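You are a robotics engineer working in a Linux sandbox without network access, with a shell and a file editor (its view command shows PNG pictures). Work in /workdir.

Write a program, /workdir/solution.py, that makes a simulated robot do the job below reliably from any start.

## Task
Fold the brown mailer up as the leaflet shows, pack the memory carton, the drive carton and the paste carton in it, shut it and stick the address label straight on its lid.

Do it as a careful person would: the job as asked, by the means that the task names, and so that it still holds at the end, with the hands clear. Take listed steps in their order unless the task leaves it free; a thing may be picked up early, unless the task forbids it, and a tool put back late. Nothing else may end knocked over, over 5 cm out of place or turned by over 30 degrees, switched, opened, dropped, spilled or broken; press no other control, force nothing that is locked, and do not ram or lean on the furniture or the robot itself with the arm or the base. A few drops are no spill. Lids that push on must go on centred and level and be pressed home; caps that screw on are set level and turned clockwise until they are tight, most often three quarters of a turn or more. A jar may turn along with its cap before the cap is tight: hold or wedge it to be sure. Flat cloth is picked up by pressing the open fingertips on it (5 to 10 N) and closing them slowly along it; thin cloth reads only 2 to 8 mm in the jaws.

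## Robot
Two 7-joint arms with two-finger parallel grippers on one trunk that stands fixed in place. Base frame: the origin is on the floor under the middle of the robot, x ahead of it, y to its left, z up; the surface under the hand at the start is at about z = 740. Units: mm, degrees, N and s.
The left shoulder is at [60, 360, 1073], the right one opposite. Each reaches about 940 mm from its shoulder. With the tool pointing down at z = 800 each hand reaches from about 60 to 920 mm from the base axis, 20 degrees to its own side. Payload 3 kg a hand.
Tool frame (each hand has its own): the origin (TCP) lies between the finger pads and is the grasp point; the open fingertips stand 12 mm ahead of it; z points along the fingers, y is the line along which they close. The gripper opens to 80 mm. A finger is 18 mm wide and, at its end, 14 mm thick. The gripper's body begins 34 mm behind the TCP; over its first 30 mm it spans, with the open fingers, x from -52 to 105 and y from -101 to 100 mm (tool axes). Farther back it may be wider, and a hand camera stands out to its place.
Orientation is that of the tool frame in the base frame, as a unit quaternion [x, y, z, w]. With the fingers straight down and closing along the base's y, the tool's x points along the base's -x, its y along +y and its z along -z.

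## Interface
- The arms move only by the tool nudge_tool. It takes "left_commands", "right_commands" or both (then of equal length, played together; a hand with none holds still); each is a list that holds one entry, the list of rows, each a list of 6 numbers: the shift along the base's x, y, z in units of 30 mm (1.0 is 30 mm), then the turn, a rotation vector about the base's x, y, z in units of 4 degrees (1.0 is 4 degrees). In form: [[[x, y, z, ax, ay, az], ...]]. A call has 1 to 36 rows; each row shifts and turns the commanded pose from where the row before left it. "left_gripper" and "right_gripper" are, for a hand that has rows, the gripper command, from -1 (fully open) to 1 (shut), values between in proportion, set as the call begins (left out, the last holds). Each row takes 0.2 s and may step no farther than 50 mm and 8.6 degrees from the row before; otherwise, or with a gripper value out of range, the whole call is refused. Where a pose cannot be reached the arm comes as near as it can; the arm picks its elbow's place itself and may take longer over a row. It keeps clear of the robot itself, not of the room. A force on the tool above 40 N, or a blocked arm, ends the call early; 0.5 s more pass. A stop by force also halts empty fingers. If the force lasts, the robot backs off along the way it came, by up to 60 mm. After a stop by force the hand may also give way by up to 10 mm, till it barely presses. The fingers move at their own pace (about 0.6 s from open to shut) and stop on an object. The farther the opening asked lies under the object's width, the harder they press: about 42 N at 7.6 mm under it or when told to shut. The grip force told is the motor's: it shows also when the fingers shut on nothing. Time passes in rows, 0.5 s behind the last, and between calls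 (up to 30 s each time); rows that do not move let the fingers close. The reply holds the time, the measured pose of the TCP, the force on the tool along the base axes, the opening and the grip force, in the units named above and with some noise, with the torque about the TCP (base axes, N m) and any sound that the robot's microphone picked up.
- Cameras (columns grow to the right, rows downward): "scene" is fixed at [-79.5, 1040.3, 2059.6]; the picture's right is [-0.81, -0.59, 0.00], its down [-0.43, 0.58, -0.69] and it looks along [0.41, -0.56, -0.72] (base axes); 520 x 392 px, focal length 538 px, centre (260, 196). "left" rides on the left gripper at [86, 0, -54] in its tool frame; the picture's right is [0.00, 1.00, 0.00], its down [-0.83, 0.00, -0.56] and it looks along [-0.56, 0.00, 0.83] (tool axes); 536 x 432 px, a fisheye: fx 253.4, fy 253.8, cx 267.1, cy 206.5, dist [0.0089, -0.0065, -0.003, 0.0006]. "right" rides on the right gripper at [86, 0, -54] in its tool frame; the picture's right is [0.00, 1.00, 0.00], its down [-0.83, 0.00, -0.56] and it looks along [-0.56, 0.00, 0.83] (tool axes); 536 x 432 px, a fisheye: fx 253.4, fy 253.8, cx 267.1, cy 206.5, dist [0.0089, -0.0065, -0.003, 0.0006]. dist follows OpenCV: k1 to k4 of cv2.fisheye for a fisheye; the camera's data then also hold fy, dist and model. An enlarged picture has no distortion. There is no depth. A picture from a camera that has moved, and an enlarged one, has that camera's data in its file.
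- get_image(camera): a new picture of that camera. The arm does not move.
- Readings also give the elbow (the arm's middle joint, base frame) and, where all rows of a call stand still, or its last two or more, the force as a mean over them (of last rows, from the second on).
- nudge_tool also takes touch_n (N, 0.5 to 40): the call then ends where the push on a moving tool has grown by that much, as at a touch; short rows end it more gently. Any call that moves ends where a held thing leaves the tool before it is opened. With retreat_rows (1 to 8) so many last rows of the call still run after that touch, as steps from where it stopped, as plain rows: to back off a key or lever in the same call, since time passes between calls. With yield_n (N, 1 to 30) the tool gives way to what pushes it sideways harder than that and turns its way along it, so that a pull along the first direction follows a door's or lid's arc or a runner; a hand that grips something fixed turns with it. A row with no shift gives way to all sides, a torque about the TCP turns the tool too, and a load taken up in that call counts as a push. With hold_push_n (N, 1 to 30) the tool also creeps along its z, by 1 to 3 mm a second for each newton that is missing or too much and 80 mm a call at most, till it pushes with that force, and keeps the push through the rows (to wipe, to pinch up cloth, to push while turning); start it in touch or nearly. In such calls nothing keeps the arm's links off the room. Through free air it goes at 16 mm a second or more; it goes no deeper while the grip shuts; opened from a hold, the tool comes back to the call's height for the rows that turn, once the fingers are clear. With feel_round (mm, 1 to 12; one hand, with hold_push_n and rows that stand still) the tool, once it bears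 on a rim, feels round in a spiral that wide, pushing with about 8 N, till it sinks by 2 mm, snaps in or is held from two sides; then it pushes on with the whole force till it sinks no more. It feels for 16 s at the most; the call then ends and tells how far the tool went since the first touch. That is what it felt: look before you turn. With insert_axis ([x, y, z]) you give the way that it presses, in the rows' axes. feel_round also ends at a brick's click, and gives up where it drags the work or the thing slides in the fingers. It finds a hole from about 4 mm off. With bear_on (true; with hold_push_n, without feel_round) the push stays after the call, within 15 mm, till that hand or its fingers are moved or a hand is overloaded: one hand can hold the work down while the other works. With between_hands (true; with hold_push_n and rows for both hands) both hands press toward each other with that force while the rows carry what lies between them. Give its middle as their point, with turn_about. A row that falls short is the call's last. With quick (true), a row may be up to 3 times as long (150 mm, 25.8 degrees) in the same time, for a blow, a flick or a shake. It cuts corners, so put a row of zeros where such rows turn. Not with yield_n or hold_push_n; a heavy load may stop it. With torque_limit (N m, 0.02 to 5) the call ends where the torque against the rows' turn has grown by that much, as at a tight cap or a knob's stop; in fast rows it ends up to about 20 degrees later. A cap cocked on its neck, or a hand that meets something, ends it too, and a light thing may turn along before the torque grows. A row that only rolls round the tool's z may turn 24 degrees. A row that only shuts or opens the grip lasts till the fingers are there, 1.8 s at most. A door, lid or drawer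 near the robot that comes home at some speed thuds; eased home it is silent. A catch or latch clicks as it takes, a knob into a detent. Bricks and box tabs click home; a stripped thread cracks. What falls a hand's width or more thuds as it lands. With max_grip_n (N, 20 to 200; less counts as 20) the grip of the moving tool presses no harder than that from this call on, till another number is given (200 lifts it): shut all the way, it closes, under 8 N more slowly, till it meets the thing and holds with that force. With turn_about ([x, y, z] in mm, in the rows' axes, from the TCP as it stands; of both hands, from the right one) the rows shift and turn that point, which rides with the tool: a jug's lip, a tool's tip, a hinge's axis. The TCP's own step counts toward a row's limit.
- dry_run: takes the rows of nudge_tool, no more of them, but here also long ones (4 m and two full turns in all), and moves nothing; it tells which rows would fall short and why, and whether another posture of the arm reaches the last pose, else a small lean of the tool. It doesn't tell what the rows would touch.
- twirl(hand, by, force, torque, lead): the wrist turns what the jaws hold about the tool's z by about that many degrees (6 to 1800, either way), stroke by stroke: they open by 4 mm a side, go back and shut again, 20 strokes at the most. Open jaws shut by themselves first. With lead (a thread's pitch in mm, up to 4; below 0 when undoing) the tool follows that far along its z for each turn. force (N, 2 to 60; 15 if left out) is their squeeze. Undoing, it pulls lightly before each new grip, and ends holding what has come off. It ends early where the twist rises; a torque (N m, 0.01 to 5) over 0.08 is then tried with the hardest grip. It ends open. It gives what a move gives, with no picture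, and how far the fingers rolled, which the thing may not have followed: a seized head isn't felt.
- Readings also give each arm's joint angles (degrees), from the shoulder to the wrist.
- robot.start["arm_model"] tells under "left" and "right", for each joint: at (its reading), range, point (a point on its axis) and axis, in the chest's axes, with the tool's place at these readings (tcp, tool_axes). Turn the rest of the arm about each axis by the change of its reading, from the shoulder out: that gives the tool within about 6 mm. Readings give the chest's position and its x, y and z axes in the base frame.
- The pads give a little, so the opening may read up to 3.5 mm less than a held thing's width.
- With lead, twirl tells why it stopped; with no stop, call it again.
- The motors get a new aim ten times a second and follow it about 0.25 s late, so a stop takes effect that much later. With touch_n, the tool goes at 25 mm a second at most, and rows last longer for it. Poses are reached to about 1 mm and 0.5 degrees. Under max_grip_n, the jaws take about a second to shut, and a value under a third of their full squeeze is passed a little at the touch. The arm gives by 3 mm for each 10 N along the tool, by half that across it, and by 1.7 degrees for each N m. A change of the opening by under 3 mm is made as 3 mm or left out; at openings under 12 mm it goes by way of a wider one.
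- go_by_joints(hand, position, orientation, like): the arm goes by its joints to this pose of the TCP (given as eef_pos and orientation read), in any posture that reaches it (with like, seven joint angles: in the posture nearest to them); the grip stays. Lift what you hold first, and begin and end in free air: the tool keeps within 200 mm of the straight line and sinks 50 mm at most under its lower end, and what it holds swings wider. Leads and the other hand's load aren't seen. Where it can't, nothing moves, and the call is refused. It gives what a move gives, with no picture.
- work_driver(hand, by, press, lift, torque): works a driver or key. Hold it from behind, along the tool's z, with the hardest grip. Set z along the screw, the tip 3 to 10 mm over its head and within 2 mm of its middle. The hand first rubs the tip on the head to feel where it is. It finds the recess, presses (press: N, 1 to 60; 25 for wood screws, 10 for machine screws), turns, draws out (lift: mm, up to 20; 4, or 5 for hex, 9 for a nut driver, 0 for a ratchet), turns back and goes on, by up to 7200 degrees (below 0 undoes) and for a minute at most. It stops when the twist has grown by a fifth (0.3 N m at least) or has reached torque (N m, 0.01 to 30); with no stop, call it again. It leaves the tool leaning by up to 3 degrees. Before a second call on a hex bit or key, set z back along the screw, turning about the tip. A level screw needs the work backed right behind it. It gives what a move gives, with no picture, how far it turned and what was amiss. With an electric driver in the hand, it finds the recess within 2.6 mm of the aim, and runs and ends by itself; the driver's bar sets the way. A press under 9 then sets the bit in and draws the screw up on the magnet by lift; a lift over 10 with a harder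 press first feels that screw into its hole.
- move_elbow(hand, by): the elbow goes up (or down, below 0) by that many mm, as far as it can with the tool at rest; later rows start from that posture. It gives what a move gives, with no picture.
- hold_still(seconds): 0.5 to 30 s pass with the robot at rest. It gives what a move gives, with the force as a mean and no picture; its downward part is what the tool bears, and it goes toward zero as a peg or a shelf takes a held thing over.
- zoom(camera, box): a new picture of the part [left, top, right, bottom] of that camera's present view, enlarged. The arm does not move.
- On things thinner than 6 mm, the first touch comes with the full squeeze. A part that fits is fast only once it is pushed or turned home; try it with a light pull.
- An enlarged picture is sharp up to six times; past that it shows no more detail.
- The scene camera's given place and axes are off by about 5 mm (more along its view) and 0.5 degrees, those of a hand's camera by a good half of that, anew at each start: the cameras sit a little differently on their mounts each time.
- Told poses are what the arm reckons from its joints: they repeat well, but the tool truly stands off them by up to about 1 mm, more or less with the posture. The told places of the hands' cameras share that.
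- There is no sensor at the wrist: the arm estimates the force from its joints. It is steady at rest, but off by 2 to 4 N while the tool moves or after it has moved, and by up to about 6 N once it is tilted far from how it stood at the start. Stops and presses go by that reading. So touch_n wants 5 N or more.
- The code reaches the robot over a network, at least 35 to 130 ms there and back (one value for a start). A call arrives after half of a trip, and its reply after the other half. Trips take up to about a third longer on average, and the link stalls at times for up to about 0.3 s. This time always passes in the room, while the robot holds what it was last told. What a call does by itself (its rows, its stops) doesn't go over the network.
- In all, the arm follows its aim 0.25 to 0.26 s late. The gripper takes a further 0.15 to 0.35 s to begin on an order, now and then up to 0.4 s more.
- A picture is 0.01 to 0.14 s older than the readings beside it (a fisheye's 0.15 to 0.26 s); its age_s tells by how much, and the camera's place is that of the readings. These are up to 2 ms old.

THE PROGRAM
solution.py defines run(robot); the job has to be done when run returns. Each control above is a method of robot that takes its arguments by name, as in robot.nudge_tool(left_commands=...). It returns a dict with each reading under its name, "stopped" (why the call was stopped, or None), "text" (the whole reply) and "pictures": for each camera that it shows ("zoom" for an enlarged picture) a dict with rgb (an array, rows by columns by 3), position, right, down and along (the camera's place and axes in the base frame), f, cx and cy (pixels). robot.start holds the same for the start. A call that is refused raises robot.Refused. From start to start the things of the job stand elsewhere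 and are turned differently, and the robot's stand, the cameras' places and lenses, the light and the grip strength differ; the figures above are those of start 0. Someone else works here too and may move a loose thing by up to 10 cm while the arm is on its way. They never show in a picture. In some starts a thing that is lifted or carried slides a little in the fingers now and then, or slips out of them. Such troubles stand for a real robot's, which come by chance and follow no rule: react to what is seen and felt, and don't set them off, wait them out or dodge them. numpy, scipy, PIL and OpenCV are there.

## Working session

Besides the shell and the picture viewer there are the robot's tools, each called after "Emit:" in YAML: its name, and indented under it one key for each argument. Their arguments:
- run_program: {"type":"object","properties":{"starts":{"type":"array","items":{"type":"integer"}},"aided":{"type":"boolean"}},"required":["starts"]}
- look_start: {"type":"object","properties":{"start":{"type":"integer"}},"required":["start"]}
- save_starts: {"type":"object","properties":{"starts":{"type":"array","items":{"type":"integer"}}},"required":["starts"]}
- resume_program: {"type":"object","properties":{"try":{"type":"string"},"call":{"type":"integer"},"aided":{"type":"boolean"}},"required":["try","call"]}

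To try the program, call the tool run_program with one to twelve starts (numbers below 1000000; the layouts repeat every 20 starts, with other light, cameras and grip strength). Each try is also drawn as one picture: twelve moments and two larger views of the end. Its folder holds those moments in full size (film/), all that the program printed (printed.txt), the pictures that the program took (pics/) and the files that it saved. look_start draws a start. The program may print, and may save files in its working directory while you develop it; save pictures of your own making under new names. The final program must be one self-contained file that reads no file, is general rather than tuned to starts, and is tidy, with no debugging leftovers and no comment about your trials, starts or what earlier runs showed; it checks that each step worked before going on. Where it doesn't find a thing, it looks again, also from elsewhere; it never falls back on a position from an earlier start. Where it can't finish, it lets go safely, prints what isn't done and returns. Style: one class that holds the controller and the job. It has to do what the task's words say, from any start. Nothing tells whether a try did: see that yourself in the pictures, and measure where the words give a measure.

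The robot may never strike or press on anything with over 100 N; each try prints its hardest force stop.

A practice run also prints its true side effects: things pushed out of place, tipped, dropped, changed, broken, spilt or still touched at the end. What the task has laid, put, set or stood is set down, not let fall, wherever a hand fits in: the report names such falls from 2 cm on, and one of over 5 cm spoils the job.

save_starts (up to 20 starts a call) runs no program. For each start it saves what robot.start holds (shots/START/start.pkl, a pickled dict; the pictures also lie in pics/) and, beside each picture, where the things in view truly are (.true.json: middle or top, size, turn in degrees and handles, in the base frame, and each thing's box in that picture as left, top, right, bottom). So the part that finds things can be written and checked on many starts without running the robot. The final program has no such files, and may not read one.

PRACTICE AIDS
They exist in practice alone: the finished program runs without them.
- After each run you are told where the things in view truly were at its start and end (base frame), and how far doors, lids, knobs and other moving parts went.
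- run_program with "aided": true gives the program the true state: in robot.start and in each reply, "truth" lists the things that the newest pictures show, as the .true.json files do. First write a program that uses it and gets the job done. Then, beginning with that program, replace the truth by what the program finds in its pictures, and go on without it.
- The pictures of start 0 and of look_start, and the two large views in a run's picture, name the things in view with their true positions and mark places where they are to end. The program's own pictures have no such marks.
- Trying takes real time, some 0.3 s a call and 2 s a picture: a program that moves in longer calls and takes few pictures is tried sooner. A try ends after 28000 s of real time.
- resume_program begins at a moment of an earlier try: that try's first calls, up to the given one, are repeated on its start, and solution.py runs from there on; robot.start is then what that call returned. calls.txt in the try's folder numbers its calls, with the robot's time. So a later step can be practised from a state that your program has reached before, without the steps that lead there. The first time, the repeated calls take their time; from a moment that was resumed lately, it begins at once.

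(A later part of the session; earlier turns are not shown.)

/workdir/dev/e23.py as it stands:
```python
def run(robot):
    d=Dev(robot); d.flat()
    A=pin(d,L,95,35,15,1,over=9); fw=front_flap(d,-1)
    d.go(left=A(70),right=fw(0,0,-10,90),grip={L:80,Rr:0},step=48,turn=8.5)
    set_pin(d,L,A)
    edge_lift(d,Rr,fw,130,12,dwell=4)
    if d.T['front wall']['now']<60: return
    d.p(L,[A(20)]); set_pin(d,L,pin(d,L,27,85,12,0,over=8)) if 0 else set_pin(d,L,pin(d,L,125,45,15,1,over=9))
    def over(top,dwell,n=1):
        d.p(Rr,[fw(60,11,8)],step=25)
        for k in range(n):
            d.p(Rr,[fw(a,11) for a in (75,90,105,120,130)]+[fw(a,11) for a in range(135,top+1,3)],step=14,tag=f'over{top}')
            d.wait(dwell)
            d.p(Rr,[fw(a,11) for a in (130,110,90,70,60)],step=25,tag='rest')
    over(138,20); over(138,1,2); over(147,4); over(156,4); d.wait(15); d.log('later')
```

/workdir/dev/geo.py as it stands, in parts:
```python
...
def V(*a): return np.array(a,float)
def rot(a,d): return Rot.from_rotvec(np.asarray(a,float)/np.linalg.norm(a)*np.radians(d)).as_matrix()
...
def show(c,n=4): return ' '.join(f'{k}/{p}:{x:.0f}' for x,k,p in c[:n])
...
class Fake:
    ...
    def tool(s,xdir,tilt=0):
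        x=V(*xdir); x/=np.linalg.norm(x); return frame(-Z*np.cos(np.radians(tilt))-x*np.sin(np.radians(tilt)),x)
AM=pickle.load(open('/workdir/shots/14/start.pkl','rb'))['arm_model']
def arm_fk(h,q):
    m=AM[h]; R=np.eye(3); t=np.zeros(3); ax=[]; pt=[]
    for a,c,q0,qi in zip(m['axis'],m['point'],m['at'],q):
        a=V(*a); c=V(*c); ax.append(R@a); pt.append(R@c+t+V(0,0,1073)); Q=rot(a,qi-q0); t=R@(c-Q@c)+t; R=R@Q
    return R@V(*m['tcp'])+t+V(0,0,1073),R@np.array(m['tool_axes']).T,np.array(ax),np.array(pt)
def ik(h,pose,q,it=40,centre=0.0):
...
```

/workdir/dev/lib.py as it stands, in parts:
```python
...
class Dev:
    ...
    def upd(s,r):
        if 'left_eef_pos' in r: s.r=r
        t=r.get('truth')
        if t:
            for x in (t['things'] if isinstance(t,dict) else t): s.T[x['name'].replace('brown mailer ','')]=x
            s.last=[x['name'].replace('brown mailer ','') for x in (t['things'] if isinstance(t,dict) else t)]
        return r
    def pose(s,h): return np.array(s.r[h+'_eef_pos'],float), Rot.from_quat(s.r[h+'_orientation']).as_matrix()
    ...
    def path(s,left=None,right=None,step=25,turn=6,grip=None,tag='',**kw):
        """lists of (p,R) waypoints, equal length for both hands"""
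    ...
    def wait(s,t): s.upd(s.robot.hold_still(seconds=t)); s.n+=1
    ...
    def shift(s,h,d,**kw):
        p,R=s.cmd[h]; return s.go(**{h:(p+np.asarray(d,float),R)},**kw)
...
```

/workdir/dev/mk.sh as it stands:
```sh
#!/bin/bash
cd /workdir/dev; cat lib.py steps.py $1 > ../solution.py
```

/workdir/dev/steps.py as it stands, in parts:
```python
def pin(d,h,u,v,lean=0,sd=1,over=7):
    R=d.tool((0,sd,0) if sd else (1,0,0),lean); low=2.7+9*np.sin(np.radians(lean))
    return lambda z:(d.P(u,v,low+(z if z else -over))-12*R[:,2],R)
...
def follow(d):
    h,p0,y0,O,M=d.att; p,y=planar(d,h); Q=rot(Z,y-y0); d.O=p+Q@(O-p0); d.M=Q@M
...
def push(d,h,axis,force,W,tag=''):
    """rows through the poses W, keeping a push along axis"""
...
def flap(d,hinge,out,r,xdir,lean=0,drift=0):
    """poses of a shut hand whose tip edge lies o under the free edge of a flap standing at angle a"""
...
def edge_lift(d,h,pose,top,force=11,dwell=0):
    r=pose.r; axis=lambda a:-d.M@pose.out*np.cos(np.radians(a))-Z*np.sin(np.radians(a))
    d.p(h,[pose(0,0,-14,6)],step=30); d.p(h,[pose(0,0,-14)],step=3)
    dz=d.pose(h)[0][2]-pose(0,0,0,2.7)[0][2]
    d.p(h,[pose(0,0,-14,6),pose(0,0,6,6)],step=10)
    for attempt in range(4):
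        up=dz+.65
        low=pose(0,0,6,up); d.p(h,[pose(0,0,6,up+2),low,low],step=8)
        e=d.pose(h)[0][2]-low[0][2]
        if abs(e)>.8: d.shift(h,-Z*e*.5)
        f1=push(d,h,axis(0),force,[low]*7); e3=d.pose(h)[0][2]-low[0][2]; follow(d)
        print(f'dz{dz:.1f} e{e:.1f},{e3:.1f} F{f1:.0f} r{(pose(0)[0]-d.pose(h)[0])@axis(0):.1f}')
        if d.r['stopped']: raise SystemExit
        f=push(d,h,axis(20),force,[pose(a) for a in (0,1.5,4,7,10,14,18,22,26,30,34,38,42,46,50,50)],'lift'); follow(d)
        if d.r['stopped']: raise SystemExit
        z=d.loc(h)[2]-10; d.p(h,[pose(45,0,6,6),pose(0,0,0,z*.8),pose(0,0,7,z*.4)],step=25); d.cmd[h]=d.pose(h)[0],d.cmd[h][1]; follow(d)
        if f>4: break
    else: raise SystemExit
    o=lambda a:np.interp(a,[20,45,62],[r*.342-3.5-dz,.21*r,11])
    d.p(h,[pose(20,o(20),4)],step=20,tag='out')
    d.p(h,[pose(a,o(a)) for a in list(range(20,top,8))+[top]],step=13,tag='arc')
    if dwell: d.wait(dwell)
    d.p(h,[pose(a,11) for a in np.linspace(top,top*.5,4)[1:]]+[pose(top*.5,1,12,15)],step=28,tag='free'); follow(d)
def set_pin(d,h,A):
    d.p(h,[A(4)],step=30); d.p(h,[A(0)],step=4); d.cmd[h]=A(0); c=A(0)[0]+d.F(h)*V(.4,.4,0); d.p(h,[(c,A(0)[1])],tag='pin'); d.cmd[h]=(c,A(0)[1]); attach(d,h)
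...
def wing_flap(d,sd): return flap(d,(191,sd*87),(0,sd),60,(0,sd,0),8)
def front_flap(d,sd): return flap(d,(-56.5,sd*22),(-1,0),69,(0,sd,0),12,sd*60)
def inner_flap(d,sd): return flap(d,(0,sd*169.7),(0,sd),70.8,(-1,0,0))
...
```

Emit:
run_program:
  starts: [14]
  aided: true

```text
start 14: the program ran to its end; ended at 17 s after 11 calls; force stops 0; side effects: parcel is still touched; parcel front is still touched; parcel lid is still touched; picture: runs/045_start14/film.png
truly, at the start (base frame, mm): brown mailer middle [451.0, 35.0, 741.0], turned -82.0 degrees; memory carton middle [798.0, -246.0, 748.0], turned 85.0 degrees; brown mailer inside top [455.0, 36.0, 743.0], turned -82.0 degrees; drive carton middle [484.0, -247.0, 748.0], turned 158.0 degrees; paste carton middle [646.0, -228.0, 748.0], turned -40.0 degrees; address label middle [600.0, 312.0, 815.0], turned -72.0 degrees; brown mailer right inner wall middle [481.0, -169.0, 741.0], turned to 0.0 degrees (shut 90.0, open 0.0); brown mailer left lid wing middle [613.0, 172.0, 741.0], turned to 0.0 degrees (shut 90.0, open 0.0); brown mailer left back ear middle [522.0, 167.0, 741.0], turned to 0.0 degrees (shut 90.0, open 0.0); label feeder middle [639.0, 325.0, 777.0], turned -72.0 degrees; brown mailer right wall top middle [475.0, -133.0, 741.0], turned to 0.0 degrees (shut 90.0, open 0.0); brown mailer lid middle [629.0, 61.0, 741.0], turned to -0.0 degrees (shut 90.0, open 0.0); brown mailer back wall middle [541.0, 48.0, 741.0], turned to -0.0 degrees (shut 90.0, open 0.0); brown mailer tuck flap middle [713.0, 73.0, 741.0], turned to -0.0 degrees (shut 90.0, open 0.0); brown mailer right outer wall middle [470.0, -96.0, 741.0], turned to -0.0 degrees (shut 90.0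, open 0.0); brown mailer left outer wall middle [432.0, 166.0, 741.0], turned to -0.0 degrees (shut 90.0, open 0.0)
truly, at the end (base frame, mm): brown mailer middle [457.0, 36.0, 744.0], turned -81.0 degrees; memory carton middle [798.0, -246.0, 748.0], turned 85.0 degrees; brown mailer inside top [461.0, 37.0, 745.0], turned -81.0 degrees; drive carton middle [484.0, -247.0, 748.0], turned 158.0 degrees; paste carton middle [646.0, -228.0, 748.0], turned -40.0 degrees; address label middle [600.0, 312.0, 815.0], turned -72.0 degrees; brown mailer back wall middle [546.0, 51.0, 741.0], turned to 2.4 degrees (shut 90.0, open 0.0); brown mailer front wall middle [376.0, 23.0, 769.0], turned to 39.3 degrees (shut 90.0, open 0.0); brown mailer left back ear middle [525.0, 169.0, 741.0], turned to 0.1 degrees (shut 90.0, open 0.0); brown mailer lid middle [634.0, 65.0, 741.0], turned to -0.0 degrees (shut 90.0, open 0.0); brown mailer right front ear middle [396.0, -95.0, 768.0], turned to 0.2 degrees (shut 90.0, open 0.0); brown mailer left lid wing middle [616.0, 176.0, 742.0], turned to 0.1 degrees (shut 90.0, open 0.0); brown mailer left outer wall middle [436.0, 167.0, 744.0], turned to 0.7 degrees (shut 90.0, open 0.0); brown mailer left front ear middle [358.0, 142.0, 768.0], turned to 0.0 degrees (shut 90.0, open 0.0); brown mailer right back ear middle [564.0, -68.0, 741.0], turned to 0.0 degrees (shut 90.0, open 0.0); brown mailer left wall top middle [430.0, 204.0, 745.0], turned to -0.0 degrees (shut 90.0, open 0.0)
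truly, parts that move: brown mailer right inner wall turns from 90 (shut) to 0 (open) degrees: 0 at the start, 0 to 0 on the way, 0 at the end; brown mailer left lid wing turns from 90 (shut) to 0 (open) degrees: 0 at the start, 0 to 0.1 on the way, 0.1 at the end; brown mailer left back ear turns from 90 (shut) to 0 (open) degrees: 0 at the start, 0 to 0.1 on the way, 0.1 at the end; brown mailer right wall top turns from 90 (shut) to 0 (open) degrees: 0 at the start, 0 to 0 on the way, 0 at the end; brown mailer lid turns from 90 (shut) to 0 (open) degrees: -0 at the start, -0 to -0 on the way, -0 at the end; brown mailer back wall turns from 90 (shut) to 0 (open) degrees: -0 at the start, -0 to 2.4 on the way, 2.4 at the end; brown mailer tuck flap turns from 90 (shut) to 0 (open) degrees: -0 at the start, -0 to -0 on the way, -0 at the end; brown mailer right outer wall turns from 90 (shut) to 0 (open) degrees: -0 at the start, -0 to -0 on the way, -0 at the end
flat [451.1  35.1 740. ] 8.24544157750264
[4] pin t6 l(95.8,37.5,16.7) F(-1,0,22) w80 j7,9  | M [451, 35, 741] -82 t0  
dz0.4 e0.1,0.2 F11 r-1.3
[10] lift t16 r(-113.6,-23.2,63.6) F(-7,-3,0) w0 j-17,20 FW=43 | M [457, 36, 743] -81 t1  d as far as the arm can: row 14 (row 14: the arm would meet the robot's body; short by 3.0 mm and 0.0 degrees)
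  !! 11 right err 40.1 0.5  arm can: row 1 (row 1: the arm would meet the other arm; short by 9.0 mm and 0.0 degrees)
[11] short t17 r(-118.7,-23.6,63.7) F(-2,-1,-1) w0 j-18,19 BW=2 FW=39 | M [457, 36, 744] -81 t2  oached as far as the arm can: row 1 (row 1: the arm would meet the other arm; short by 9.0 mm and 0.0 degrees)
```

```bash
cd /workdir; cat >> dev/geo.py <<'EOF'
def ik1(h,pose,q,j1,it=60):
    """IK with the first joint fixed"""
    lim=np.array(AM[h]['range']); q=np.array(q,float); q0=q[0]
    for k in range(it):
        q[0]=q0+(j1-q0)*min(1,(k+1)/20)
        p,R,ax,pt=arm_fk(h,q); e=np.r_[(pose[0]-p)/300,Rot.from_matrix(pose[1]@R.T).as_rotvec()]
        J=np.vstack([np.cross(ax,p-pt).T/300,ax.T])[:,1:]
        q[1:]=np.clip(q[1:]+np.degrees(J.T@np.linalg.solve(J@J.T+1e-3*np.eye(6),e)*min(1,.3/max(np.linalg.norm(e),1e-9))),lim[1:,0],lim[1:,1])
    return q,np.linalg.norm(e)*300
EOF
cat > /tmp/t.py <<'EOF'
import sys; sys.path.insert(0,'/workdir/dev')
from geo import *
d=Fake()
print(AM['right']['range'],AM['right']['at'],np.array(AM['right']['axis']))
for p in ((330,60,760),(470,100,760),(650,150,760)):
  for name,R in (('out10',d.tool((0,1,0),10)),('back',d.tool((-1,0,0))),('back45',rot(X,-45)@d.tool((-1,0,0)))):
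    for j1 in (30,0,-25):
        q,e=ik1('left',(V(*p),R),[10,25,10,140,0,20,-20],j1); pt=arm_fk('left',q)[3]
        print(p,name,q.round(),round(e,1),'elbow',pt[3].round(),'wrist',(pt[4]-p).round())
EOF
python /tmp/t.py
```

```text
[[-164.0, 164.0], [-99.0, 99.0], [-164.0, 164.0], [6.0, 174.0], [-164.0, 164.0], [-33.0, 179.0], [-209.0, 119.0]] [2.83, -3.36, 1.77, 132.37, 0.13, 50.99, 4.47] [[ 0.   0.   1. ]
 [-0.   1.   0. ]
 [-0.1 -0.   1. ]
 [-0.1  1.  -0. ]
 [ 0.8  0.1 -0.6]
 [-0.1  1.  -0. ]
 [ 0.  -0.  -1. ]]
(330, 60, 760) out10 [ 30.  23.  22. 153.  42.  -4. -82.] 0.0 elbow [ 214.  235. 1332.] wrist [-87.  49. 202.]
(330, 60, 760) out10 [  0.  30.  30. 147. -76.   6.  11.] 0.0 elbow [ 280.  319. 1310.] wrist [ 17. 121. 189.]
(330, 60, 760) out10 [-25.  44.  52. 146. -90.  24.  16.] 0.0 elbow [ 319.  409. 1266.] wrist [ 25. 119. 189.]
(330, 60, 760) back [ 30.  22.  11. 151. -30.   9.  70.] 0.0 elbow [ 219.  249. 1336.] wrist [-30.  83. 207.]
(330, 60, 760) back [  0.  29.  36. 147. -62.  19.  93.] 0.0 elbow [ 270.  311. 1318.] wrist [  4.  88. 207.]
(330, 60, 760) back [-25.  46.  58. 145. -82.  38. 103.] 0.0 elbow [ 323.  405. 1261.] wrist [ 19.  86. 207.]
(330, 60, 760) back45 [ 30.  22.   9. 149. 123.  37. -82.] 0.0 elbow [ 223.  250. 1334.] wrist [-12.  85. 208.]
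(330, 60, 760) back45 [  0.  29.  37. 147. 124.  26. -92.] 0.0 elbow [ 270.  311. 1318.] wrist [  3.  84. 209.]
(330, 60, 760) back45 [ -25.   47.   56.  141.  138.    8. -122.] 0.0 elbow [ 328.  410. 1253.] wrist [ 47.  94. 199.]
(470, 100, 760) out10 [ 30.  27.   5. 138.  35.  10. -90.] 0.0 elbow [ 246.  245. 1316.] wrist [-88.  35. 204.]
(470, 100, 760) out10 [  0.  31.  25. 140. -22.   8. -47.] 0.0 elbow [ 288.  325. 1305.] wrist [-64.  95. 193.]
(470, 100, 760) out10 [-25.  43.  45. 135. -63.  21. -18.] 0.0 elbow [ 318.  417. 1265.] wrist [-28. 118. 189.]
(470, 100, 760) back [ 30.  27.   2. 138.  -3.  15.  35.] 0.0 elbow [ 247.  249. 1316.] wrist [-72.  50. 207.]
(470, 100, 760) back [  0.  32.  26. 135. -41.  21.  62.] 0.0 elbow [ 288.  323. 1304.] wrist [-42.  77. 207.]
(470, 100, 760) back [-25.  45.  50. 132. -67.  36.  77.] 0.0 elbow [ 322.  413. 1261.] wrist [-19.  86. 207.]
(470, 100, 760) back45 [ 30.  29.  -5. 135.  99.  43. -66.] 0.0 elbow [ 260.  254. 1309.] wrist [-35.  89. 203.]
(470, 100, 760) back45 [  0.  32.  24. 134.  91.  29. -68.] 0.0 elbow [ 291.  326. 1302.] wrist [-33.  89. 204.]
(470, 100, 760) back45 [-25.  43.  49. 135.  79.  13. -66.] 0.0 elbow [ 318.  412. 1266.] wrist [-36.  90. 203.]
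(650, 150, 760) out10 [ 30.  42. -11. 108.  34.  31. -97.] 0.0 elbow [ 303.  238. 1254.] wrist [-87.  25. 206.]
(650, 150, 760) out10 [  0.  43.  18. 110.  -6.  26. -72.] 0.0 elbow [ 333.  334. 1251.] wrist [-84.  63. 199.]
(650, 150, 760) out10 [-25.  55.  44. 107. -46.  35. -47.] 0.0 elbow [ 350.  432. 1205.] wrist [-64.  95. 193.]
(650, 150, 760) back [ 30.  42. -10. 108.  13.  31.  11.] 0.0 elbow [ 303.  237. 1253.] wrist [-86.  17. 207.]
(650, 150, 760) back [  0.  44.  20. 107. -25.  33.  36.] 0.0 elbow [ 335.  332. 1246.] wrist [-72.  51. 207.]
(650, 150, 760) back [-25.  58.  48. 104. -59.  48.  53.] 0.0 elbow [ 355.  430. 1194.] wrist [-52.  71. 207.]
(650, 150, 760) back45 [ 30.  46. -21. 105.  84.  58. -50.] 0.0 elbow [ 319.  245. 1235.] wrist [-56.  99. 194.]
(650, 150, 760) back45 [  0.  45.  13. 107.  63.  40. -45.] 0.0 elbow [ 339.  341. 1241.] wrist [-62. 103. 190.]
(650, 150, 760) back45 [-25.  54.  40. 110.  33.  26. -29.] 0.0 elbow [ 347.  436. 1209.] wrist [-77. 116. 176.]
```

```bash
cd /workdir; cat > /tmp/mkc.py <<'EOF'
import sys; sys.path.insert(0,'/workdir/dev')
from geo import *
d=Fake(); out=[]
def T(sd,k): return {'o':d.tool((0,sd,0),10),'b':d.tool((-1,0,0)),'v':d.tool((0,sd,0),0)}[k]
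for kl,kr,jl,jr,xl,xr in [('o','v',30,35,550,340),('o','v',-10,35,550,340),('o','v',-10,-5,550,340),('o','o',30,35,480,480),('o','o',-10,-5,480,480),('o','o',30,35,540,420),('o','o',-10,-5,540,420),('o','b',30,35,400,470),('o','b',-10,-5,400,470),('b','b',30,30,470,470),('b','b',-10,-5,470,470),('b','b',-10,-5,600,380),('b','b',30,35,600,380)]:
    pl=(V(xl,70,830),T(1,kl)); pr=(V(xr,-230,830),T(-1,kr))
    ql,e1=ik1('left',pl,[10,25,10,140,0,20,-20],jl); qr,e2=ik1('right',pr,[10,25,10,140,0,20,-20],jr-15)
    out.append([[p[0].tolist(),Rot.from_matrix(p[1]).as_quat().round(5).tolist(),q.round(1).tolist()] for p,q in ((pl,ql),(pr,qr))])
open('/workdir/dev/e24.py','w').write('CASES='+repr(out)+'''
def run(robot):
    import re
    d=Dev(robot); res=[]
    for k,(l,r) in enumerate(CASES):
        t=d.r['time']
        try:
            for h,c in ((Rr,r),(L,l)):
                d.upd(robot.go_by_joints(hand=h,position=c[0],orientation=c[1],like=c[2])); d.cmd[h]=d.pose(h)
        except robot.Refused as e: print(k,'refused',str(e)[:100]); continue
        t=d.r['time']-t; q0=d.r['right_joint angles']
        txt=robot.dry_run(right_commands=[[[0,10/30,0,0,0,0]]*36])['text']
        m=re.search(r'rows? (\\d+)',txt); n=int(m.group(1)) if m else 36
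        if k==0: print(txt[:300])
        try: d.shift(Rr,V(0,10*(n-2),0),step=30)
        except SystemExit: pass
        print(k,f'{t:.1f}s',np.round(np.array(d.r['left_joint angles'])-l[2]),'R',np.round(q0[0]-r[2][0]),np.round(d.r['right_joint angles']),'gap',round(70-d.pose(Rr)[0][1]-10),txt[txt.find('the arm would'):][14:40])
        res.append((d.r['left_joint angles'],d.r['right_joint angles'],d.pose(L),d.pose(Rr),txt))
        d.shift(Rr,V(0,-120,0),step=45)
    pickle.dump(res,open('cal.pkl','wb'))
    for by in (-60,200):
        d.upd(robot.move_elbow(hand=L,by=by)); print(by,d.r['time'],np.round(d.r['left_joint angles']),d.r['left_elbow'])
''')
EOF
python /tmp/mkc.py; dev/mk.sh e24.py
```

```text
(no output)
```

Emit:
run_program:
  starts: [11]

```text
start 11: the program ran to its end; ended at 107 s after 67 calls; force stops 6, the hardest at 59 N; side effects: none; picture: runs/046_start11/film.png
truly, at the start (base frame, mm): brown mailer middle [428.0, 93.0, 741.0], turned -80.0 degrees; memory carton middle [384.0, -212.0, 748.0], turned 17.0 degrees; brown mailer inside top [431.0, 93.0, 743.0], turned -80.0 degrees; drive carton middle [577.0, -258.0, 748.0], turned 14.0 degrees; paste carton middle [723.0, -181.0, 748.0], turned 47.0 degrees; address label middle [685.0, 341.0, 815.0], turned -119.0 degrees; brown mailer left back ear middle [493.0, 227.0, 741.0], turned to 0.0 degrees (shut 90.0, open 0.0); brown mailer back wall middle [517.0, 109.0, 741.0], turned to -0.0 degrees (shut 90.0, open 0.0); brown mailer left outer wall middle [404.0, 223.0, 741.0], turned to -0.0 degrees (shut 90.0, open 0.0); brown mailer left lid wing middle [584.0, 235.0, 741.0], turned to 0.0 degrees (shut 90.0, open 0.0); brown mailer lid middle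 [604.0, 125.0, 741.0], turned to -0.0 degrees (shut 90.0, open 0.0); brown mailer left wall top middle [397.0, 260.0, 741.0], turned to 0.0 degrees (shut 90.0, open 0.0); brown mailer left inner wall middle [390.0, 296.0, 741.0], turned to 0.0 degrees (shut 90.0, open 0.0); brown mailer left front ear middle [318.0, 194.0, 741.0], turned to -0.0 degrees (shut 90.0, open 0.0); brown mailer front wall middle [339.0, 76.0, 741.0], turned to 0.0 degrees (shut 90.0, open 0.0); brown mailer right back ear middle [537.0, -9.0, 741.0], turned to 0.0 degrees (shut 90.0, open 0.0)
truly, at the end (base frame, mm): brown mailer middle [428.0, 93.0, 741.0], turned -80.0 degrees; memory carton middle [384.0, -212.0, 748.0], turned 17.0 degrees; brown mailer inside top [431.0, 93.0, 743.0], turned -80.0 degrees; drive carton middle [577.0, -258.0, 748.0], turned 14.0 degrees; paste carton middle [723.0, -181.0, 748.0], turned 47.0 degrees; address label middle [685.0, 341.0, 815.0], turned -119.0 degrees; brown mailer lid middle [604.0, 125.0, 741.0], turned to -0.0 degrees (shut 90.0, open 0.0); brown mailer right lid wing middle [624.0, 15.0, 741.0], turned to 0.0 degrees (shut 90.0, open 0.0); brown mailer right front ear middle [362.0, -42.0, 741.0], turned to -0.0 degrees (shut 90.0, open 0.0); brown mailer right inner wall middle [465.0, -111.0, 741.0], turned to 0.0 degrees (shut 90.0, open 0.0); brown mailer right wall top middle [458.0, -75.0, 741.0], turned to 0.0 degrees (shut 90.0, open 0.0); brown mailer back wall middle [517.0, 109.0, 741.0], turned to -0.0 degrees (shut 90.0, open 0.0); brown mailer right back ear middle [537.0, -9.0, 741.0], turned to 0.0 degrees (shut 90.0, open 0.0); brown mailer right outer wall middle [452.0, -38.0, 741.0], turned to -0.0 degrees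 (shut 90.0, open 0.0); brown mailer tuck flap middle [688.0, 140.0, 741.0], turned to -0.0 degrees (shut 90.0, open 0.0); brown mailer left lid wing middle [584.0, 235.0, 741.0], turned to 0.0 degrees (shut 90.0, open 0.0)
truly, parts that move: brown mailer left back ear turns from 90 (shut) to 0 (open) degrees: 0 at the start, 0 to 0 on the way, 0 at the end; brown mailer back wall turns from 90 (shut) to 0 (open) degrees: -0 at the start, -0 to -0 on the way, -0 at the end; brown mailer left outer wall turns from 90 (shut) to 0 (open) degrees: -0 at the start, -0 to -0 on the way, -0 at the end; brown mailer left lid wing turns from 90 (shut) to 0 (open) degrees: 0 at the start, 0 to 0 on the way, 0 at the end; brown mailer lid turns from 90 (shut) to 0 (open) degrees: -0 at the start, -0 to -0 on the way, -0 at the end; brown mailer left wall top turns from 90 (shut) to 0 (open) degrees: 0 at the start, 0 to 0 on the way, 0 at the end; brown mailer left inner wall turns from 90 (shut) to 0 (open) degrees: 0 at the start, 0 to 0 on the way, 0 at the end; brown mailer left front ear turns from 90 (shut) to 0 (open) degrees: -0 at the start, -0 to -0 on the way, -0 at the end
every row is in reach
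0 5.7s [-2.  0.  1.  0. -2.  0.  2.] R 2.0 [ 33.  26.  25. 127. -21.  31. -16.] gap -50 
1 5.0s [ 0. -0. -0.  0.  1.  0. -1.] R 3.0 [ 41.  18.  14. 138. -10.  25. -27.] gap 10 meet the other arm; short 
2 2.8s [ 0. -0. -0.  0.  1.  0. -1.] R 3.0 [ 11.  26.  42. 134. -34.  31. -10.] gap 0 meet the other arm; short 
  STOP 7 stopped in row 9 (left hand): the force 
3 4.4s [-6. -0.  5.  1.  5. -2. -6.] R -2.0 [ -8.  34.  44. 129. -32.  23. -32.] gap 58 meet the other arm; short 
  STOP 9 stopped in row 9 (left hand): the force 
4 3.4s [-4.  0.  2.  1.  2. -2. -4.] R -1.0 [ 10.  26.  27. 130.  -5.  20. -50.] gap 60 meet the other arm; short 
5 3.6s [-2.  0.  1.  0. -2. -0.  2.] R -2.0 [ 38.  16.   5. 143.  22.  16. -68.] gap 90 meet the other arm; short 
6 3.8s [ 0. -0. -0.  0.  0.  0. -0.] R 2.0 [ 22.  22.  23. 136.  -4.  18. -44.] gap 30 meet the other arm; short 
  STOP 15 stopped in row 8 (left hand): the force 
7 4.4s [-2.  0.  2.  0.  1. -1. -0.] R -3.0 [ -3.  25.  38. 132. -30.  30.  59.] gap 103 meet the other arm; short 
  !! 16 right err 2.9 0.7 
  STOP 17 stopped in row 9 (left hand): the force 
8 2.9s [-6.  1.  3.  3.  4. -5. -1.] R -0.0 [  5.  27.  32. 130. -24.  29.  56.] gap 75 meet the other arm; short 
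  !! 18 right err 3.7 0.5 
  STOP 19 stopped in row 7 (left hand): the force 
9 4.3s [-6. -1.  4.  3.  6. -5. -7.] R -0.0 [  8.  17.  20. 142.  -6.  21.  34.] gap 169 meet the other arm; short 
  STOP 21 stopped in row 6 (left hand): the force 
10 3.0s [-2. -1. -1.  3.  4. -6. -5.] R 0.0 [ -7.  20.  34. 141. -20.  22.  45.] gap 171 meet the other arm; short 
11 2.8s [ 2. -1. -2.  0.  2. -1. -1.] R -2.0 [ 18.  28.  35. 127. -30.  33.  75.] gap -20 meet the other arm; short 
12 3.6s [-0.  0.  0.  0. -1.  0.  0.] R -3.0 [ 34.  16.  13. 140.  -9.  24.  55.] gap 60 meet the other arm; short 
-60 105.7 [ 78.  49. -54. 110.  53.  50.  -4.] [180.0, 107.7, 1243.1]
200 107.4 [ 44.  32. -16. 113.  14.  36.  19.] [245.9, 211.9, 1297.0]
```

```bash
cd /workdir; cat >> dev/geo.py <<'EOF'
def seg(a,b,n=12): return a+np.linspace(0,1,n)[:,None]*(b-a)
def arm_caps(h,q):
    p,R,ax,pt=arm_fk(h,q); w=pt[4]; a5=ax[4]*np.sign(ax[4]@(w-pt[3])); n=ax[5]*(-1 if h=='left' else 1); z=R[:,2]
    return {'fore':(seg(pt[3],w-230*a5),60),'plate':(seg(w+85*n,w-190*a5+70*n),40),'w5':(seg(w-10*n,w+80*n),52),'l6':(seg(w,p-207*z),46),'col':(seg(p-120*z,p-225*z),46),
            'hand':(seg(p-68*z-70*R[:,1],p-68*z+70*R[:,1]),34),'block':(seg(p-55*z-35*R[:,0],p-78*z-35*R[:,0]),18),'cam':(seg(p-54*z+90*R[:,0],p-95*z+30*R[:,0]),16),'l7':(seg(p-120*z+55*R[:,0],p-135*z+55*R[:,0]),30)}
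def arm_gap(ql,qr):
    A,B=arm_caps('left',ql),arm_caps('right',qr)
    return sorted((float(np.linalg.norm(a[:,None]-b[None],axis=2).min()-ra-rb),i,j) for i,(a,ra) in A.items() for j,(b,rb) in B.items())
EOF
cat > /tmp/t.py <<'EOF'
import sys; sys.path.insert(0,'/workdir/dev')
from geo import *
for k,(ql,qr,pl,pr,txt) in enumerate(pickle.load(open('/workdir/runs/046_start11/cal.pkl','rb'))):
    print(k,show(arm_gap(ql,qr),3),'|',txt[txt.find('short by'):][:20])
d=Fake(); M=rot(Z,9); O=V(457,36,740)
for j in (25,32,38):
  ql,e=ik1('left',(O+M@V(92,37,17),M@d.tool((0,1,0),15)),[10,25,10,140,0,20,-20],j)
  qr,e=ik1('right',(O+M@V(-119,-23,64),M@d.tool((0,-1,0),0)),[10,25,10,140,0,20,-20],40); print(ql.round(),qr.round(),show(arm_gap(ql,qr),3))
EOF
python /tmp/t.py
```

```text
0 hand/hand:9 plate/col:16 w5/l6:21 | h
1 w5/col:8 w5/l6:8 hand/hand:9 | short by 4.0 mm and 
2 w5/col:3 w5/l6:3 hand/hand:5 | short by 10.0 mm and
3 block/block:3 block/hand:24 hand/block:24 | short by 10.0 mm and
4 block/block:3 block/hand:24 hand/block:24 | short by 8.0 mm and 
5 w5/col:18 w5/l6:18 plate/col:25 | short by 4.0 mm and 
6 hand/hand:-5 block/hand:5 hand/block:6 | short by 10.0 mm and
7 hand/hand:-11 block/hand:20 col/hand:29 | short by 10.0 mm and
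8 hand/hand:-9 block/hand:16 col/hand:27 | short by 10.0 mm and
9 hand/hand:-2 hand/col:67 col/hand:68 | short by 9.0 mm and 
10 hand/hand:-1 hand/col:68 col/hand:68 | short by 4.0 mm and 
11 plate/col:3 w5/col:5 w5/l6:5 | short by 10.0 mm and
12 plate/col:9 w5/l6:13 w5/col:13 | short by 4.0 mm and 
[ 25.  34.   6. 127.  39.  13. -89.] [ 40.  17.  10. 145.  -9.  18. -41.] w5/col:29 w5/l6:34 plate/col:35
[ 32.  34.  -0. 126.  48.  16. -95.] [ 40.  17.  10. 145.  -9.  18. -41.] w5/col:35 plate/col:35 plate/l6:38
[ 38.  34.  -6. 125.  54.  18. -99.] [ 40.  17.  10. 145.  -9.  18. -41.] plate/col:36 plate/l6:40 w5/col:40
```

```bash
cd /workdir; cat >> dev/geo.py <<'EOF'
from scipy.spatial.transform import Slerp
def track(h,q,poses,n=12):
    q=np.array(q,float)
    for p1,R1 in poses:
        p0,R0,_,_=arm_fk(h,q); S=Slerp([0,1],Rot.from_matrix([R0,R1]))
        for t in np.linspace(0,1,n+1)[1:]: q,e=ik(h,(p0+t*(p1-p0),S(t).as_matrix()),q,it=8)
    return q
EOF
cat > /tmp/t.py <<'EOF'
import sys; sys.path.insert(0,'/workdir/dev')
from geo import *
d=Fake(); M=rot(Z,8.2); O=V(451,35,740); W=lambda u,v,z,R:(O+M@V(u,v,z),M@R)
QL,QR=AM['left']['at'],AM['right']['at']
print('045 L',track('left',QL,[W(95,37,85,d.tool((0,1,0),15)),W(95,37,16,d.tool((0,1,0),15))]).round(),'7,9')
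print('044 L',track('left',QL,[W(30,70,85,d.tool((1,0,0),12)),W(30,70,16,d.tool((1,0,0),12))]).round(),'-6,28')
print('043 L',track('left',QL,[W(40,63,85,d.tool((0,1,0),10)),W(40,63,16,d.tool((0,1,0),10))]).round(),'4,6')
print('045 R',track('right',QR,[W(-128,-22,100,d.tool((0,-1,0))),W(-114,-23,64,d.tool((0,-1,0)))]).round(),'-17,20')
for name,pinp in (('V95/15',W(95,37,16,d.tool((0,1,0),15))),('V95/0',W(95,35,15,d.tool((0,1,0),0))),('V110/0',W(110,35,15,d.tool((0,1,0),0))),('B48/20',W(52,10,17,d.tool((1,0,0),20))),('B48/12',W(50,10,16,d.tool((1,0,0),12)))):
    ql=track('left',QL,[(pinp[0]+70*Z,pinp[1]),pinp]); out=[]
    for wk in (W(-140,-22,15,d.tool((0,-1,0))),W(-114,-22,66,d.tool((0,-1,0))),W(-125,-22,72,d.tool((0,-1,0))),W(-70,-84,70,d.tool((0,-1,0),12)),W(-28,-84,55,d.tool((0,-1,0),12))):
        out.append(show(arm_gap(ql,track('right',QR,[wk])),1))
    print(name,ql.round(),out)
EOF
python /tmp/t.py
```

```text
045 L [  8.  36.  20. 129.   9.   9. -67.] 7,9
044 L [  11.   30.   17.  132.   -4.   29. -142.] -6,28
043 L [ 14.  30.  15. 139.   5.   6. -60.] 4,6
045 R [ 31.  18.  18. 145. -17.  19. -34.] -17,20
V95/15 [  8.  36.  20. 129.   9.   9. -67.] ['w5/l6:46', 'w5/col:24', 'w5/col:33', 'w5/col:76', 'w5/col:71']
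V95/0 [ 17.  35.  11. 123. -17.  23. -40.] ['w5/l6:40', 'w5/col:19', 'w5/col:27', 'w5/col:72', 'hand/block:63']
V110/0 [ 16.  36.  11. 121. -17.  24. -41.] ['w5/l6:51', 'w5/col:29', 'w5/hand:32', 'w5/col:75', 'w5/col:68']
B48/20 [  10.   39.   21.  116.   -2.   44. -141.] ['w5/col:56', 'w5/col:30', 'w5/col:41', 'hand/hand:33', 'hand/hand:-3']
B48/12 [  12.   37.   21.  121.   -9.   34. -135.] ['w5/col:25', 'w5/col:1', 'w5/col:11', 'hand/hand:24', 'hand/hand:-9']
```

```bash
cd /workdir; cat > /tmp/t.py <<'EOF'
import sys; sys.path.insert(0,'/workdir/dev')
from geo import *
d=Fake()
QL,QR=AM['left']['at'],AM['right']['at']
for O,yaw in ((V(451,35,740),8),(V(451,35,740),-8),(V(520,0,740),0),(V(400,0,740),0),(V(450,100,740),0)):
  M=rot(Z,yaw); W=lambda u,v,z,R:(O+M@V(u,v,z),M@R); print(O,yaw)
  for name,pinp in (('V95/15',W(95,37,16,d.tool((0,1,0),15))),('V102/22',W(102,40,16,d.tool((0,1,0),22))),('V102/30',W(102,40,16,d.tool((0,1,0),30))),('B52/25',W(55,10,17,d.tool((1,0,0),25))),('B52/32',W(57,10,17,d.tool((1,0,0),32)))):
    ql=track('left',QL,[(pinp[0]+70*Z,pinp[1]),pinp],6); out=[]
    for wk in (W(-140,-24,15,d.tool((0,-1,0))),W(-118,-24,60,d.tool((0,-1,0))),W(-28,-90,55,d.tool((0,-1,0),12))):
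        out.append(show(arm_gap(ql,track('right',QR,[wk],6)),1))
    print('  ',name,ql.round(),out)
EOF
python /tmp/t.py
```

```text
[451.  35. 740.] 8
   V95/15 [  8.  36.  19. 129.  10.   9. -68.] ['w5/col:46', 'w5/col:28', 'w5/w5:73']
   V102/22 [  1.  38.  27. 129.  27.   6. -88.] ['hand/hand:68', 'w5/col:49', 'w5/col:78']
   V102/30 [  -6.   41.   35.  127.   51.    6. -114.] ['hand/hand:74', 'hand/hand:69', 'w5/col:97']
   B52/25 [  10.   41.   21.  111.    1.   50. -144.] ['block/hand:69', 'w5/col:57', 'hand/hand:6']
   B52/32 [   9.   44.   21.  106.    4.   59. -147.] ['block/hand:79', 'block/hand:67', 'hand/hand:14']
[451.  35. 740.] -8
   V95/15 [  9.  38.  20. 123.   7.  17. -80.] ['w5/col:47', 'w5/col:26', 'w5/col:57']
   V102/22 [  4.  40.  25. 122.  20.  16. -95.] ['hand/hand:68', 'w5/col:54', 'w5/col:72']
   V102/30 [  -1.   41.   29.  121.   37.   18. -112.] ['hand/hand:74', 'hand/hand:69', 'w5/col:96']
   B52/25 [ 92.  93. -81. 100.  88. 105. 119.] ['fore/l6:-52', 'fore/l6:-81', 'plate/col:-74']
   B52/32 [ 87.  96. -83.  93.  88. 114. 119.] ['fore/l6:-60', 'fore/l6:-103', 'plate/col:-72']
[520.   0. 740.] 0
   V95/15 [  9.  45.  20. 109.  -0.  22. -67.] ['w5/col:47', 'w5/col:28', 'w5/col:77']
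   V102/22 [  4.  47.  24. 109.  10.  19. -79.] ['w5/col:66', 'w5/col:47', 'w5/col:88']
   V102/30 [ -1.  49.  30. 110.  23.  17. -94.] ['hand/hand:74', 'w5/col:68', 'w5/col:101']
   B52/25 [ 79.  91. -80.  82.  88. 105. 119.] ['fore/col:-54', 'plate/l6:-58', 'plate/w5:-73']
   B52/32 [ 72.  92. -80.  74.  88. 112. 119.] ['fore/col:-55', 'fore/col:-73', 'plate/w5:-46']
[400.   0. 740.] 0
   V95/15 [ 14.  35.  21. 131.   9.   8. -69.] ['w5/col:46', 'w5/col:27', 'w5/w5:56']
   V102/22 [  6.  37.  28. 131.  28.   6. -90.] ['hand/hand:68', 'w5/col:50', 'w5/w5:72']
   V102/30 [  -0.   40.   36.  128.   53.    6. -117.] ['hand/hand:74', 'hand/hand:69', 'w5/col:98']
   B52/25 [100.  87. -77. 108.  88. 102. 119.] ['fore/col:-48', 'fore/col:-64', 'plate/w5:-74']
   B52/32 [ 96.  90. -78. 102.  88. 110. 119.] ['fore/col:-60', 'fore/col:-92', 'fore/w5:-73']
[450. 100. 740.] 0
   V95/15 [  4.  34.  19. 131.  17.  12. -87.] ['w5/col:51', 'w5/col:30', 'w5/col:48']
   V102/22 [  -2.   35.   24.  129.   34.   13. -105.] ['hand/hand:68', 'hand/hand:62', 'w5/col:67']
   V102/30 [  -4.   36.   26.  127.   53.   17. -125.] ['hand/hand:74', 'hand/hand:69', 'w5/col:102']
   B52/25 [ 92.  92. -80. 109.  87. 104. 119.] ['fore/plate:-54', 'fore/w5:-92', 'plate/col:-80']
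   B52/32 [ 87.  96. -82. 103.  88. 114. 119.] ['fore/l6:-61', 'fore/l6:-100', 'plate/col:-79']
```

```bash
cd /workdir; python - <<'EOF'
s=open('dev/steps.py').read()
s=s.replace("(0,1.5,4,7,10,14,18,22,26,30,34,38,42,46,50,50)","(0,1.5,4,7,10,14,18,22,26,30,34,38,42,45,45,45)").replace("pose(45,0,6,6)","pose(42,0,6,4)")
s=s.replace("flap(d,(-56.5,sd*22),(-1,0),69,(0,sd,0),12,sd*60)","flap(d,(-56.5,sd*24),(-1,0),69,(0,sd,0),10,sd*56)")
open('dev/steps.py','w').write(s)
s=open('dev/e23.py').read()
s=s.replace("pin(d,L,95,35,15,1,over=9)","pin(d,L,101,40,20,1,over=9)").replace("130,12,","134,12,")
s=s.replace("d.p(L,[A(20)]); set_pin(d,L,pin(d,L,27,85,12,0,over=8)) if 0 else set_pin","d.p(L,[A(20)]); set_pin")
open('dev/e23.py','w').write(s)
EOF
dev/mk.sh e23.py
```

```text
(no output)
```

Emit:
run_program:
  starts: [14]
  aided: true

```text
start 14: the program ran to its end; ended at 28 s after 15 calls; force stops 0; side effects: parcel is still touched; parcel back is still touched; parcel lid is still touched; picture: runs/047_start14/film.png
truly, at the start (base frame, mm): brown mailer middle [451.0, 35.0, 741.0], turned -82.0 degrees; memory carton middle [798.0, -246.0, 748.0], turned 85.0 degrees; brown mailer inside top [455.0, 36.0, 743.0], turned -82.0 degrees; drive carton middle [484.0, -247.0, 748.0], turned 158.0 degrees; paste carton middle [646.0, -228.0, 748.0], turned -40.0 degrees; address label middle [600.0, 312.0, 815.0], turned -72.0 degrees; brown mailer right inner wall middle [481.0, -169.0, 741.0], turned to 0.0 degrees (shut 90.0, open 0.0); brown mailer left lid wing middle [613.0, 172.0, 741.0], turned to 0.0 degrees (shut 90.0, open 0.0); brown mailer left back ear middle [522.0, 167.0, 741.0], turned to 0.0 degrees (shut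 90.0, open 0.0); label feeder middle [639.0, 325.0, 777.0], turned -72.0 degrees; brown mailer right wall top middle [475.0, -133.0, 741.0], turned to 0.0 degrees (shut 90.0, open 0.0); brown mailer lid middle [629.0, 61.0, 741.0], turned to -0.0 degrees (shut 90.0, open 0.0); brown mailer back wall middle [541.0, 48.0, 741.0], turned to -0.0 degrees (shut 90.0, open 0.0); brown mailer tuck flap middle [713.0, 73.0, 741.0], turned to -0.0 degrees (shut 90.0, open 0.0); brown mailer right outer wall middle [470.0, -96.0, 741.0], turned to -0.0 degrees (shut 90.0, open 0.0); brown mailer left outer wall middle [432.0, 166.0, 741.0], turned to -0.0 degrees (shut 90.0, open 0.0)
truly, at the end (base frame, mm): brown mailer middle [456.0, 36.0, 742.0], turned -81.0 degrees; memory carton middle [798.0, -246.0, 748.0], turned 85.0 degrees; brown mailer inside top [460.0, 37.0, 743.0], turned -81.0 degrees; drive carton middle [484.0, -247.0, 748.0], turned 158.0 degrees; paste carton middle [646.0, -228.0, 748.0], turned -40.0 degrees; address label middle [600.0, 312.0, 815.0], turned -72.0 degrees; brown mailer back wall middle [546.0, 51.0, 741.0], turned to 0.0 degrees (shut 90.0, open 0.0); brown mailer left back ear middle [525.0, 169.0, 742.0], turned to 0.1 degrees (shut 90.0, open 0.0); brown mailer lid middle [633.0, 66.0, 741.0], turned to 0.0 degrees (shut 90.0, open 0.0); brown mailer right front ear middle [388.0, -96.0, 748.0], turned to 0.2 degrees (shut 90.0, open 0.0); brown mailer left lid wing middle [615.0, 176.0, 742.0], turned to 0.1 degrees (shut 90.0, open 0.0); brown mailer front wall middle [368.0, 22.0, 748.0], turned to 10.5 degrees (shut 90.0, open 0.0); brown mailer left outer wall middle [435.0, 167.0, 742.0], turned to 0.3 degrees (shut 90.0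, open 0.0); brown mailer right outer wall middle [478.0, -94.0, 742.0], turned to 0.1 degrees (shut 90.0, open 0.0); brown mailer left wall top middle [429.0, 204.0, 742.0], turned to -0.0 degrees (shut 90.0, open 0.0); brown mailer right back ear middle [564.0, -67.0, 742.0], turned to 0.0 degrees (shut 90.0, open 0.0)
truly, parts that move: brown mailer right inner wall turns from 90 (shut) to 0 (open) degrees: 0 at the start, 0 to 0 on the way, 0 at the end; brown mailer left lid wing turns from 90 (shut) to 0 (open) degrees: 0 at the start, 0 to 0.1 on the way, 0.1 at the end; brown mailer left back ear turns from 90 (shut) to 0 (open) degrees: 0 at the start, 0 to 0.1 on the way, 0.1 at the end; brown mailer right wall top turns from 90 (shut) to 0 (open) degrees: 0 at the start, 0 to 0 on the way, -0 at the end; brown mailer lid turns from 90 (shut) to 0 (open) degrees: -0 at the start, -0 to -0 on the way, 0 at the end; brown mailer back wall turns from 90 (shut) to 0 (open) degrees: -0 at the start, -0 to 4.2 on the way, 0 at the end; brown mailer tuck flap turns from 90 (shut) to 0 (open) degrees: -0 at the start, -0 to -0 on the way, 0 at the end; brown mailer right outer wall turns from 90 (shut) to 0 (open) degrees: -0 at the start, -0 to 0.1 on the way, 0.1 at the end
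flat [451.1  35.1 740. ] 8.24544157750264
[4] pin t6 l(101.2,43.5,17.0) F(1,-0,18) w80 j19,6  | M [451, 35, 742] -82 t0  
dz0.3 e0.2,-0.5 F11 r-1.5
[10] lift t16 r(-117.8,-25.7,61.2) F(-9,-4,0) w0 j-18,19 BW=4 FW=32 | M [458, 37, 746] -81 t4  
  !! 11 right err 3.0 0.5 
[12] out t18 r(-143.5,-79.9,16.3) F(1,0,0) w0 j-27,7 FW=10 | M [457, 37, 742] -81 t0  
[13] arc t22 r(-29.2,-81.7,55.2) F(-1,0,-0) w0 j-10,13 FW=10 | M [456, 37, 742] -81 t0  
[15] free t28 r(-109.9,-81.0,90.2) F(0,0,-2) w0 j-8,16 FW=10 | M [456, 36, 742] -81 t0
```

```bash
cd /workdir; python - <<'EOF'
s=open('dev/steps.py').read()
a=s.index("    o=lambda a:np.interp(a,[20,45,62]"); b=s.index("    if dwell: d.wait(dwell)")
s=s[:a]+'''    low=pose(0,.01,5,dz+2.5); d.p(h,[low],step=20)
    f=push(d,h,axis(0),8,[low]*8,'seat')
    f=push(d,h,axis(10),8,[pose(a,10) for a in (9,12,16,21,27,33,39,45,51,57)],'lift2'); follow(d)
    d.p(h,[pose(a,11) for a in list(range(70,top,8))+[top]],step=13,tag='arc')
'''+s[b:]
s=s.replace("(0,1.5,4,7,10,14,18,22,26,30,34,38,42,45,45,45)","(0,1.5,4,7,10,14,18,22,26,30,34,38,42,42,42)").replace("pose(42,0,6,4)","pose(40,0,6,3)")
open('dev/steps.py','w').write(s)
EOF
dev/mk.sh e23.py
```

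```text
(no output)
```

Emit:
run_program:
  starts: [14]
  aided: true

```text
start 14: the program ran to its end; ended at 12 s after 9 calls; force stops 1, the hardest at 40 N; side effects: parcel is still touched; parcel back is still touched; picture: runs/048_start14/film.png
truly, at the start (base frame, mm): brown mailer middle [451.0, 35.0, 741.0], turned -82.0 degrees; memory carton middle [798.0, -246.0, 748.0], turned 85.0 degrees; brown mailer inside top [455.0, 36.0, 743.0], turned -82.0 degrees; drive carton middle [484.0, -247.0, 748.0], turned 158.0 degrees; paste carton middle [646.0, -228.0, 748.0], turned -40.0 degrees; address label middle [600.0, 312.0, 815.0], turned -72.0 degrees; brown mailer right inner wall middle [481.0, -169.0, 741.0], turned to 0.0 degrees (shut 90.0, open 0.0); brown mailer left lid wing middle [613.0, 172.0, 741.0], turned to 0.0 degrees (shut 90.0, open 0.0); brown mailer left back ear middle [522.0, 167.0, 741.0], turned to 0.0 degrees (shut 90.0, open 0.0); label feeder middle [639.0, 325.0, 777.0], turned -72.0 degrees; brown mailer right wall top middle [475.0, -133.0, 741.0], turned to 0.0 degrees (shut 90.0, open 0.0); brown mailer lid middle [629.0, 61.0, 741.0], turned to -0.0 degrees (shut 90.0, open 0.0); brown mailer back wall middle [541.0, 48.0, 741.0], turned to -0.0 degrees (shut 90.0, open 0.0); brown mailer tuck flap middle [713.0, 73.0, 741.0], turned to -0.0 degrees (shut 90.0, open 0.0); brown mailer right outer wall middle [470.0, -96.0, 741.0], turned to -0.0 degrees (shut 90.0, open 0.0); brown mailer left outer wall middle [432.0, 166.0, 741.0], turned to -0.0 degrees (shut 90.0, open 0.0)
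truly, at the end (base frame, mm): brown mailer middle [455.0, 36.0, 742.0], turned -81.0 degrees; memory carton middle [798.0, -246.0, 748.0], turned 85.0 degrees; brown mailer inside top [459.0, 37.0, 743.0], turned -81.0 degrees; drive carton middle [484.0, -247.0, 748.0], turned 158.0 degrees; paste carton middle [646.0, -228.0, 748.0], turned -40.0 degrees; address label middle [600.0, 312.0, 815.0], turned -72.0 degrees; brown mailer back wall middle [544.0, 50.0, 741.0], turned to 0.2 degrees (shut 90.0, open 0.0); brown mailer front wall middle [366.0, 22.0, 742.0], turned to -0.7 degrees (shut 90.0, open 0.0); brown mailer left back ear middle [525.0, 168.0, 742.0], turned to 0.1 degrees (shut 90.0, open 0.0); brown mailer lid middle [632.0, 63.0, 741.0], turned to 0.0 degrees (shut 90.0, open 0.0); brown mailer left lid wing middle [615.0, 174.0, 742.0], turned to 0.2 degrees (shut 90.0, open 0.0); brown mailer right front ear middle [385.0, -96.0, 742.0], turned to 0.3 degrees (shut 90.0, open 0.0); brown mailer left outer wall middle [435.0, 167.0, 742.0], turned to 0.0 degrees (shut 90.0, open 0.0); brown mailer left front ear middle [349.0, 141.0, 742.0], turned to -0.0 degrees (shut 90.0, open 0.0); brown mailer left wall top middle [429.0, 204.0, 742.0], turned to -0.0 degrees (shut 90.0, open 0.0); brown mailer right back ear middle [561.0, -69.0, 742.0], turned to 0.0 degrees (shut 90.0, open 0.0)
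truly, parts that move: brown mailer right inner wall turns from 90 (shut) to 0 (open) degrees: 0 at the start, 0 to 0 on the way, 0 at the end; brown mailer left lid wing turns from 90 (shut) to 0 (open) degrees: 0 at the start, 0 to 0.2 on the way, 0.2 at the end; brown mailer left back ear turns from 90 (shut) to 0 (open) degrees: 0 at the start, 0 to 0.1 on the way, 0.1 at the end; brown mailer right wall top turns from 90 (shut) to 0 (open) degrees: 0 at the start, 0 to 0 on the way, 0 at the end; brown mailer lid turns from 90 (shut) to 0 (open) degrees: -0 at the start, -0 to -0 on the way, 0 at the end; brown mailer back wall turns from 90 (shut) to 0 (open) degrees: -0 at the start, -0 to 0.3 on the way, 0.2 at the end; brown mailer tuck flap turns from 90 (shut) to 0 (open) degrees: -0 at the start, -0 to -0 on the way, 0 at the end; brown mailer right outer wall turns from 90 (shut) to 0 (open) degrees: -0 at the start, -0 to -0 on the way, -0 at the end
flat [451.1  35.1 740. ] 8.24544157750264
[4] pin t6 l(101.2,43.5,17.0) F(1,-0,18) w80 j19,6  | M [451, 35, 742] -82 t0  
[9]  t12 r(-134.9,-25.0,12.7) F(1,1,-1) w0 j-24,11  | M [455, 36, 742] -81 t0 stopped in row 5 (left hand): the force on the tool passed its limit a 
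dz0.3 e0.3,-0.2 F-1 r-1.6
```

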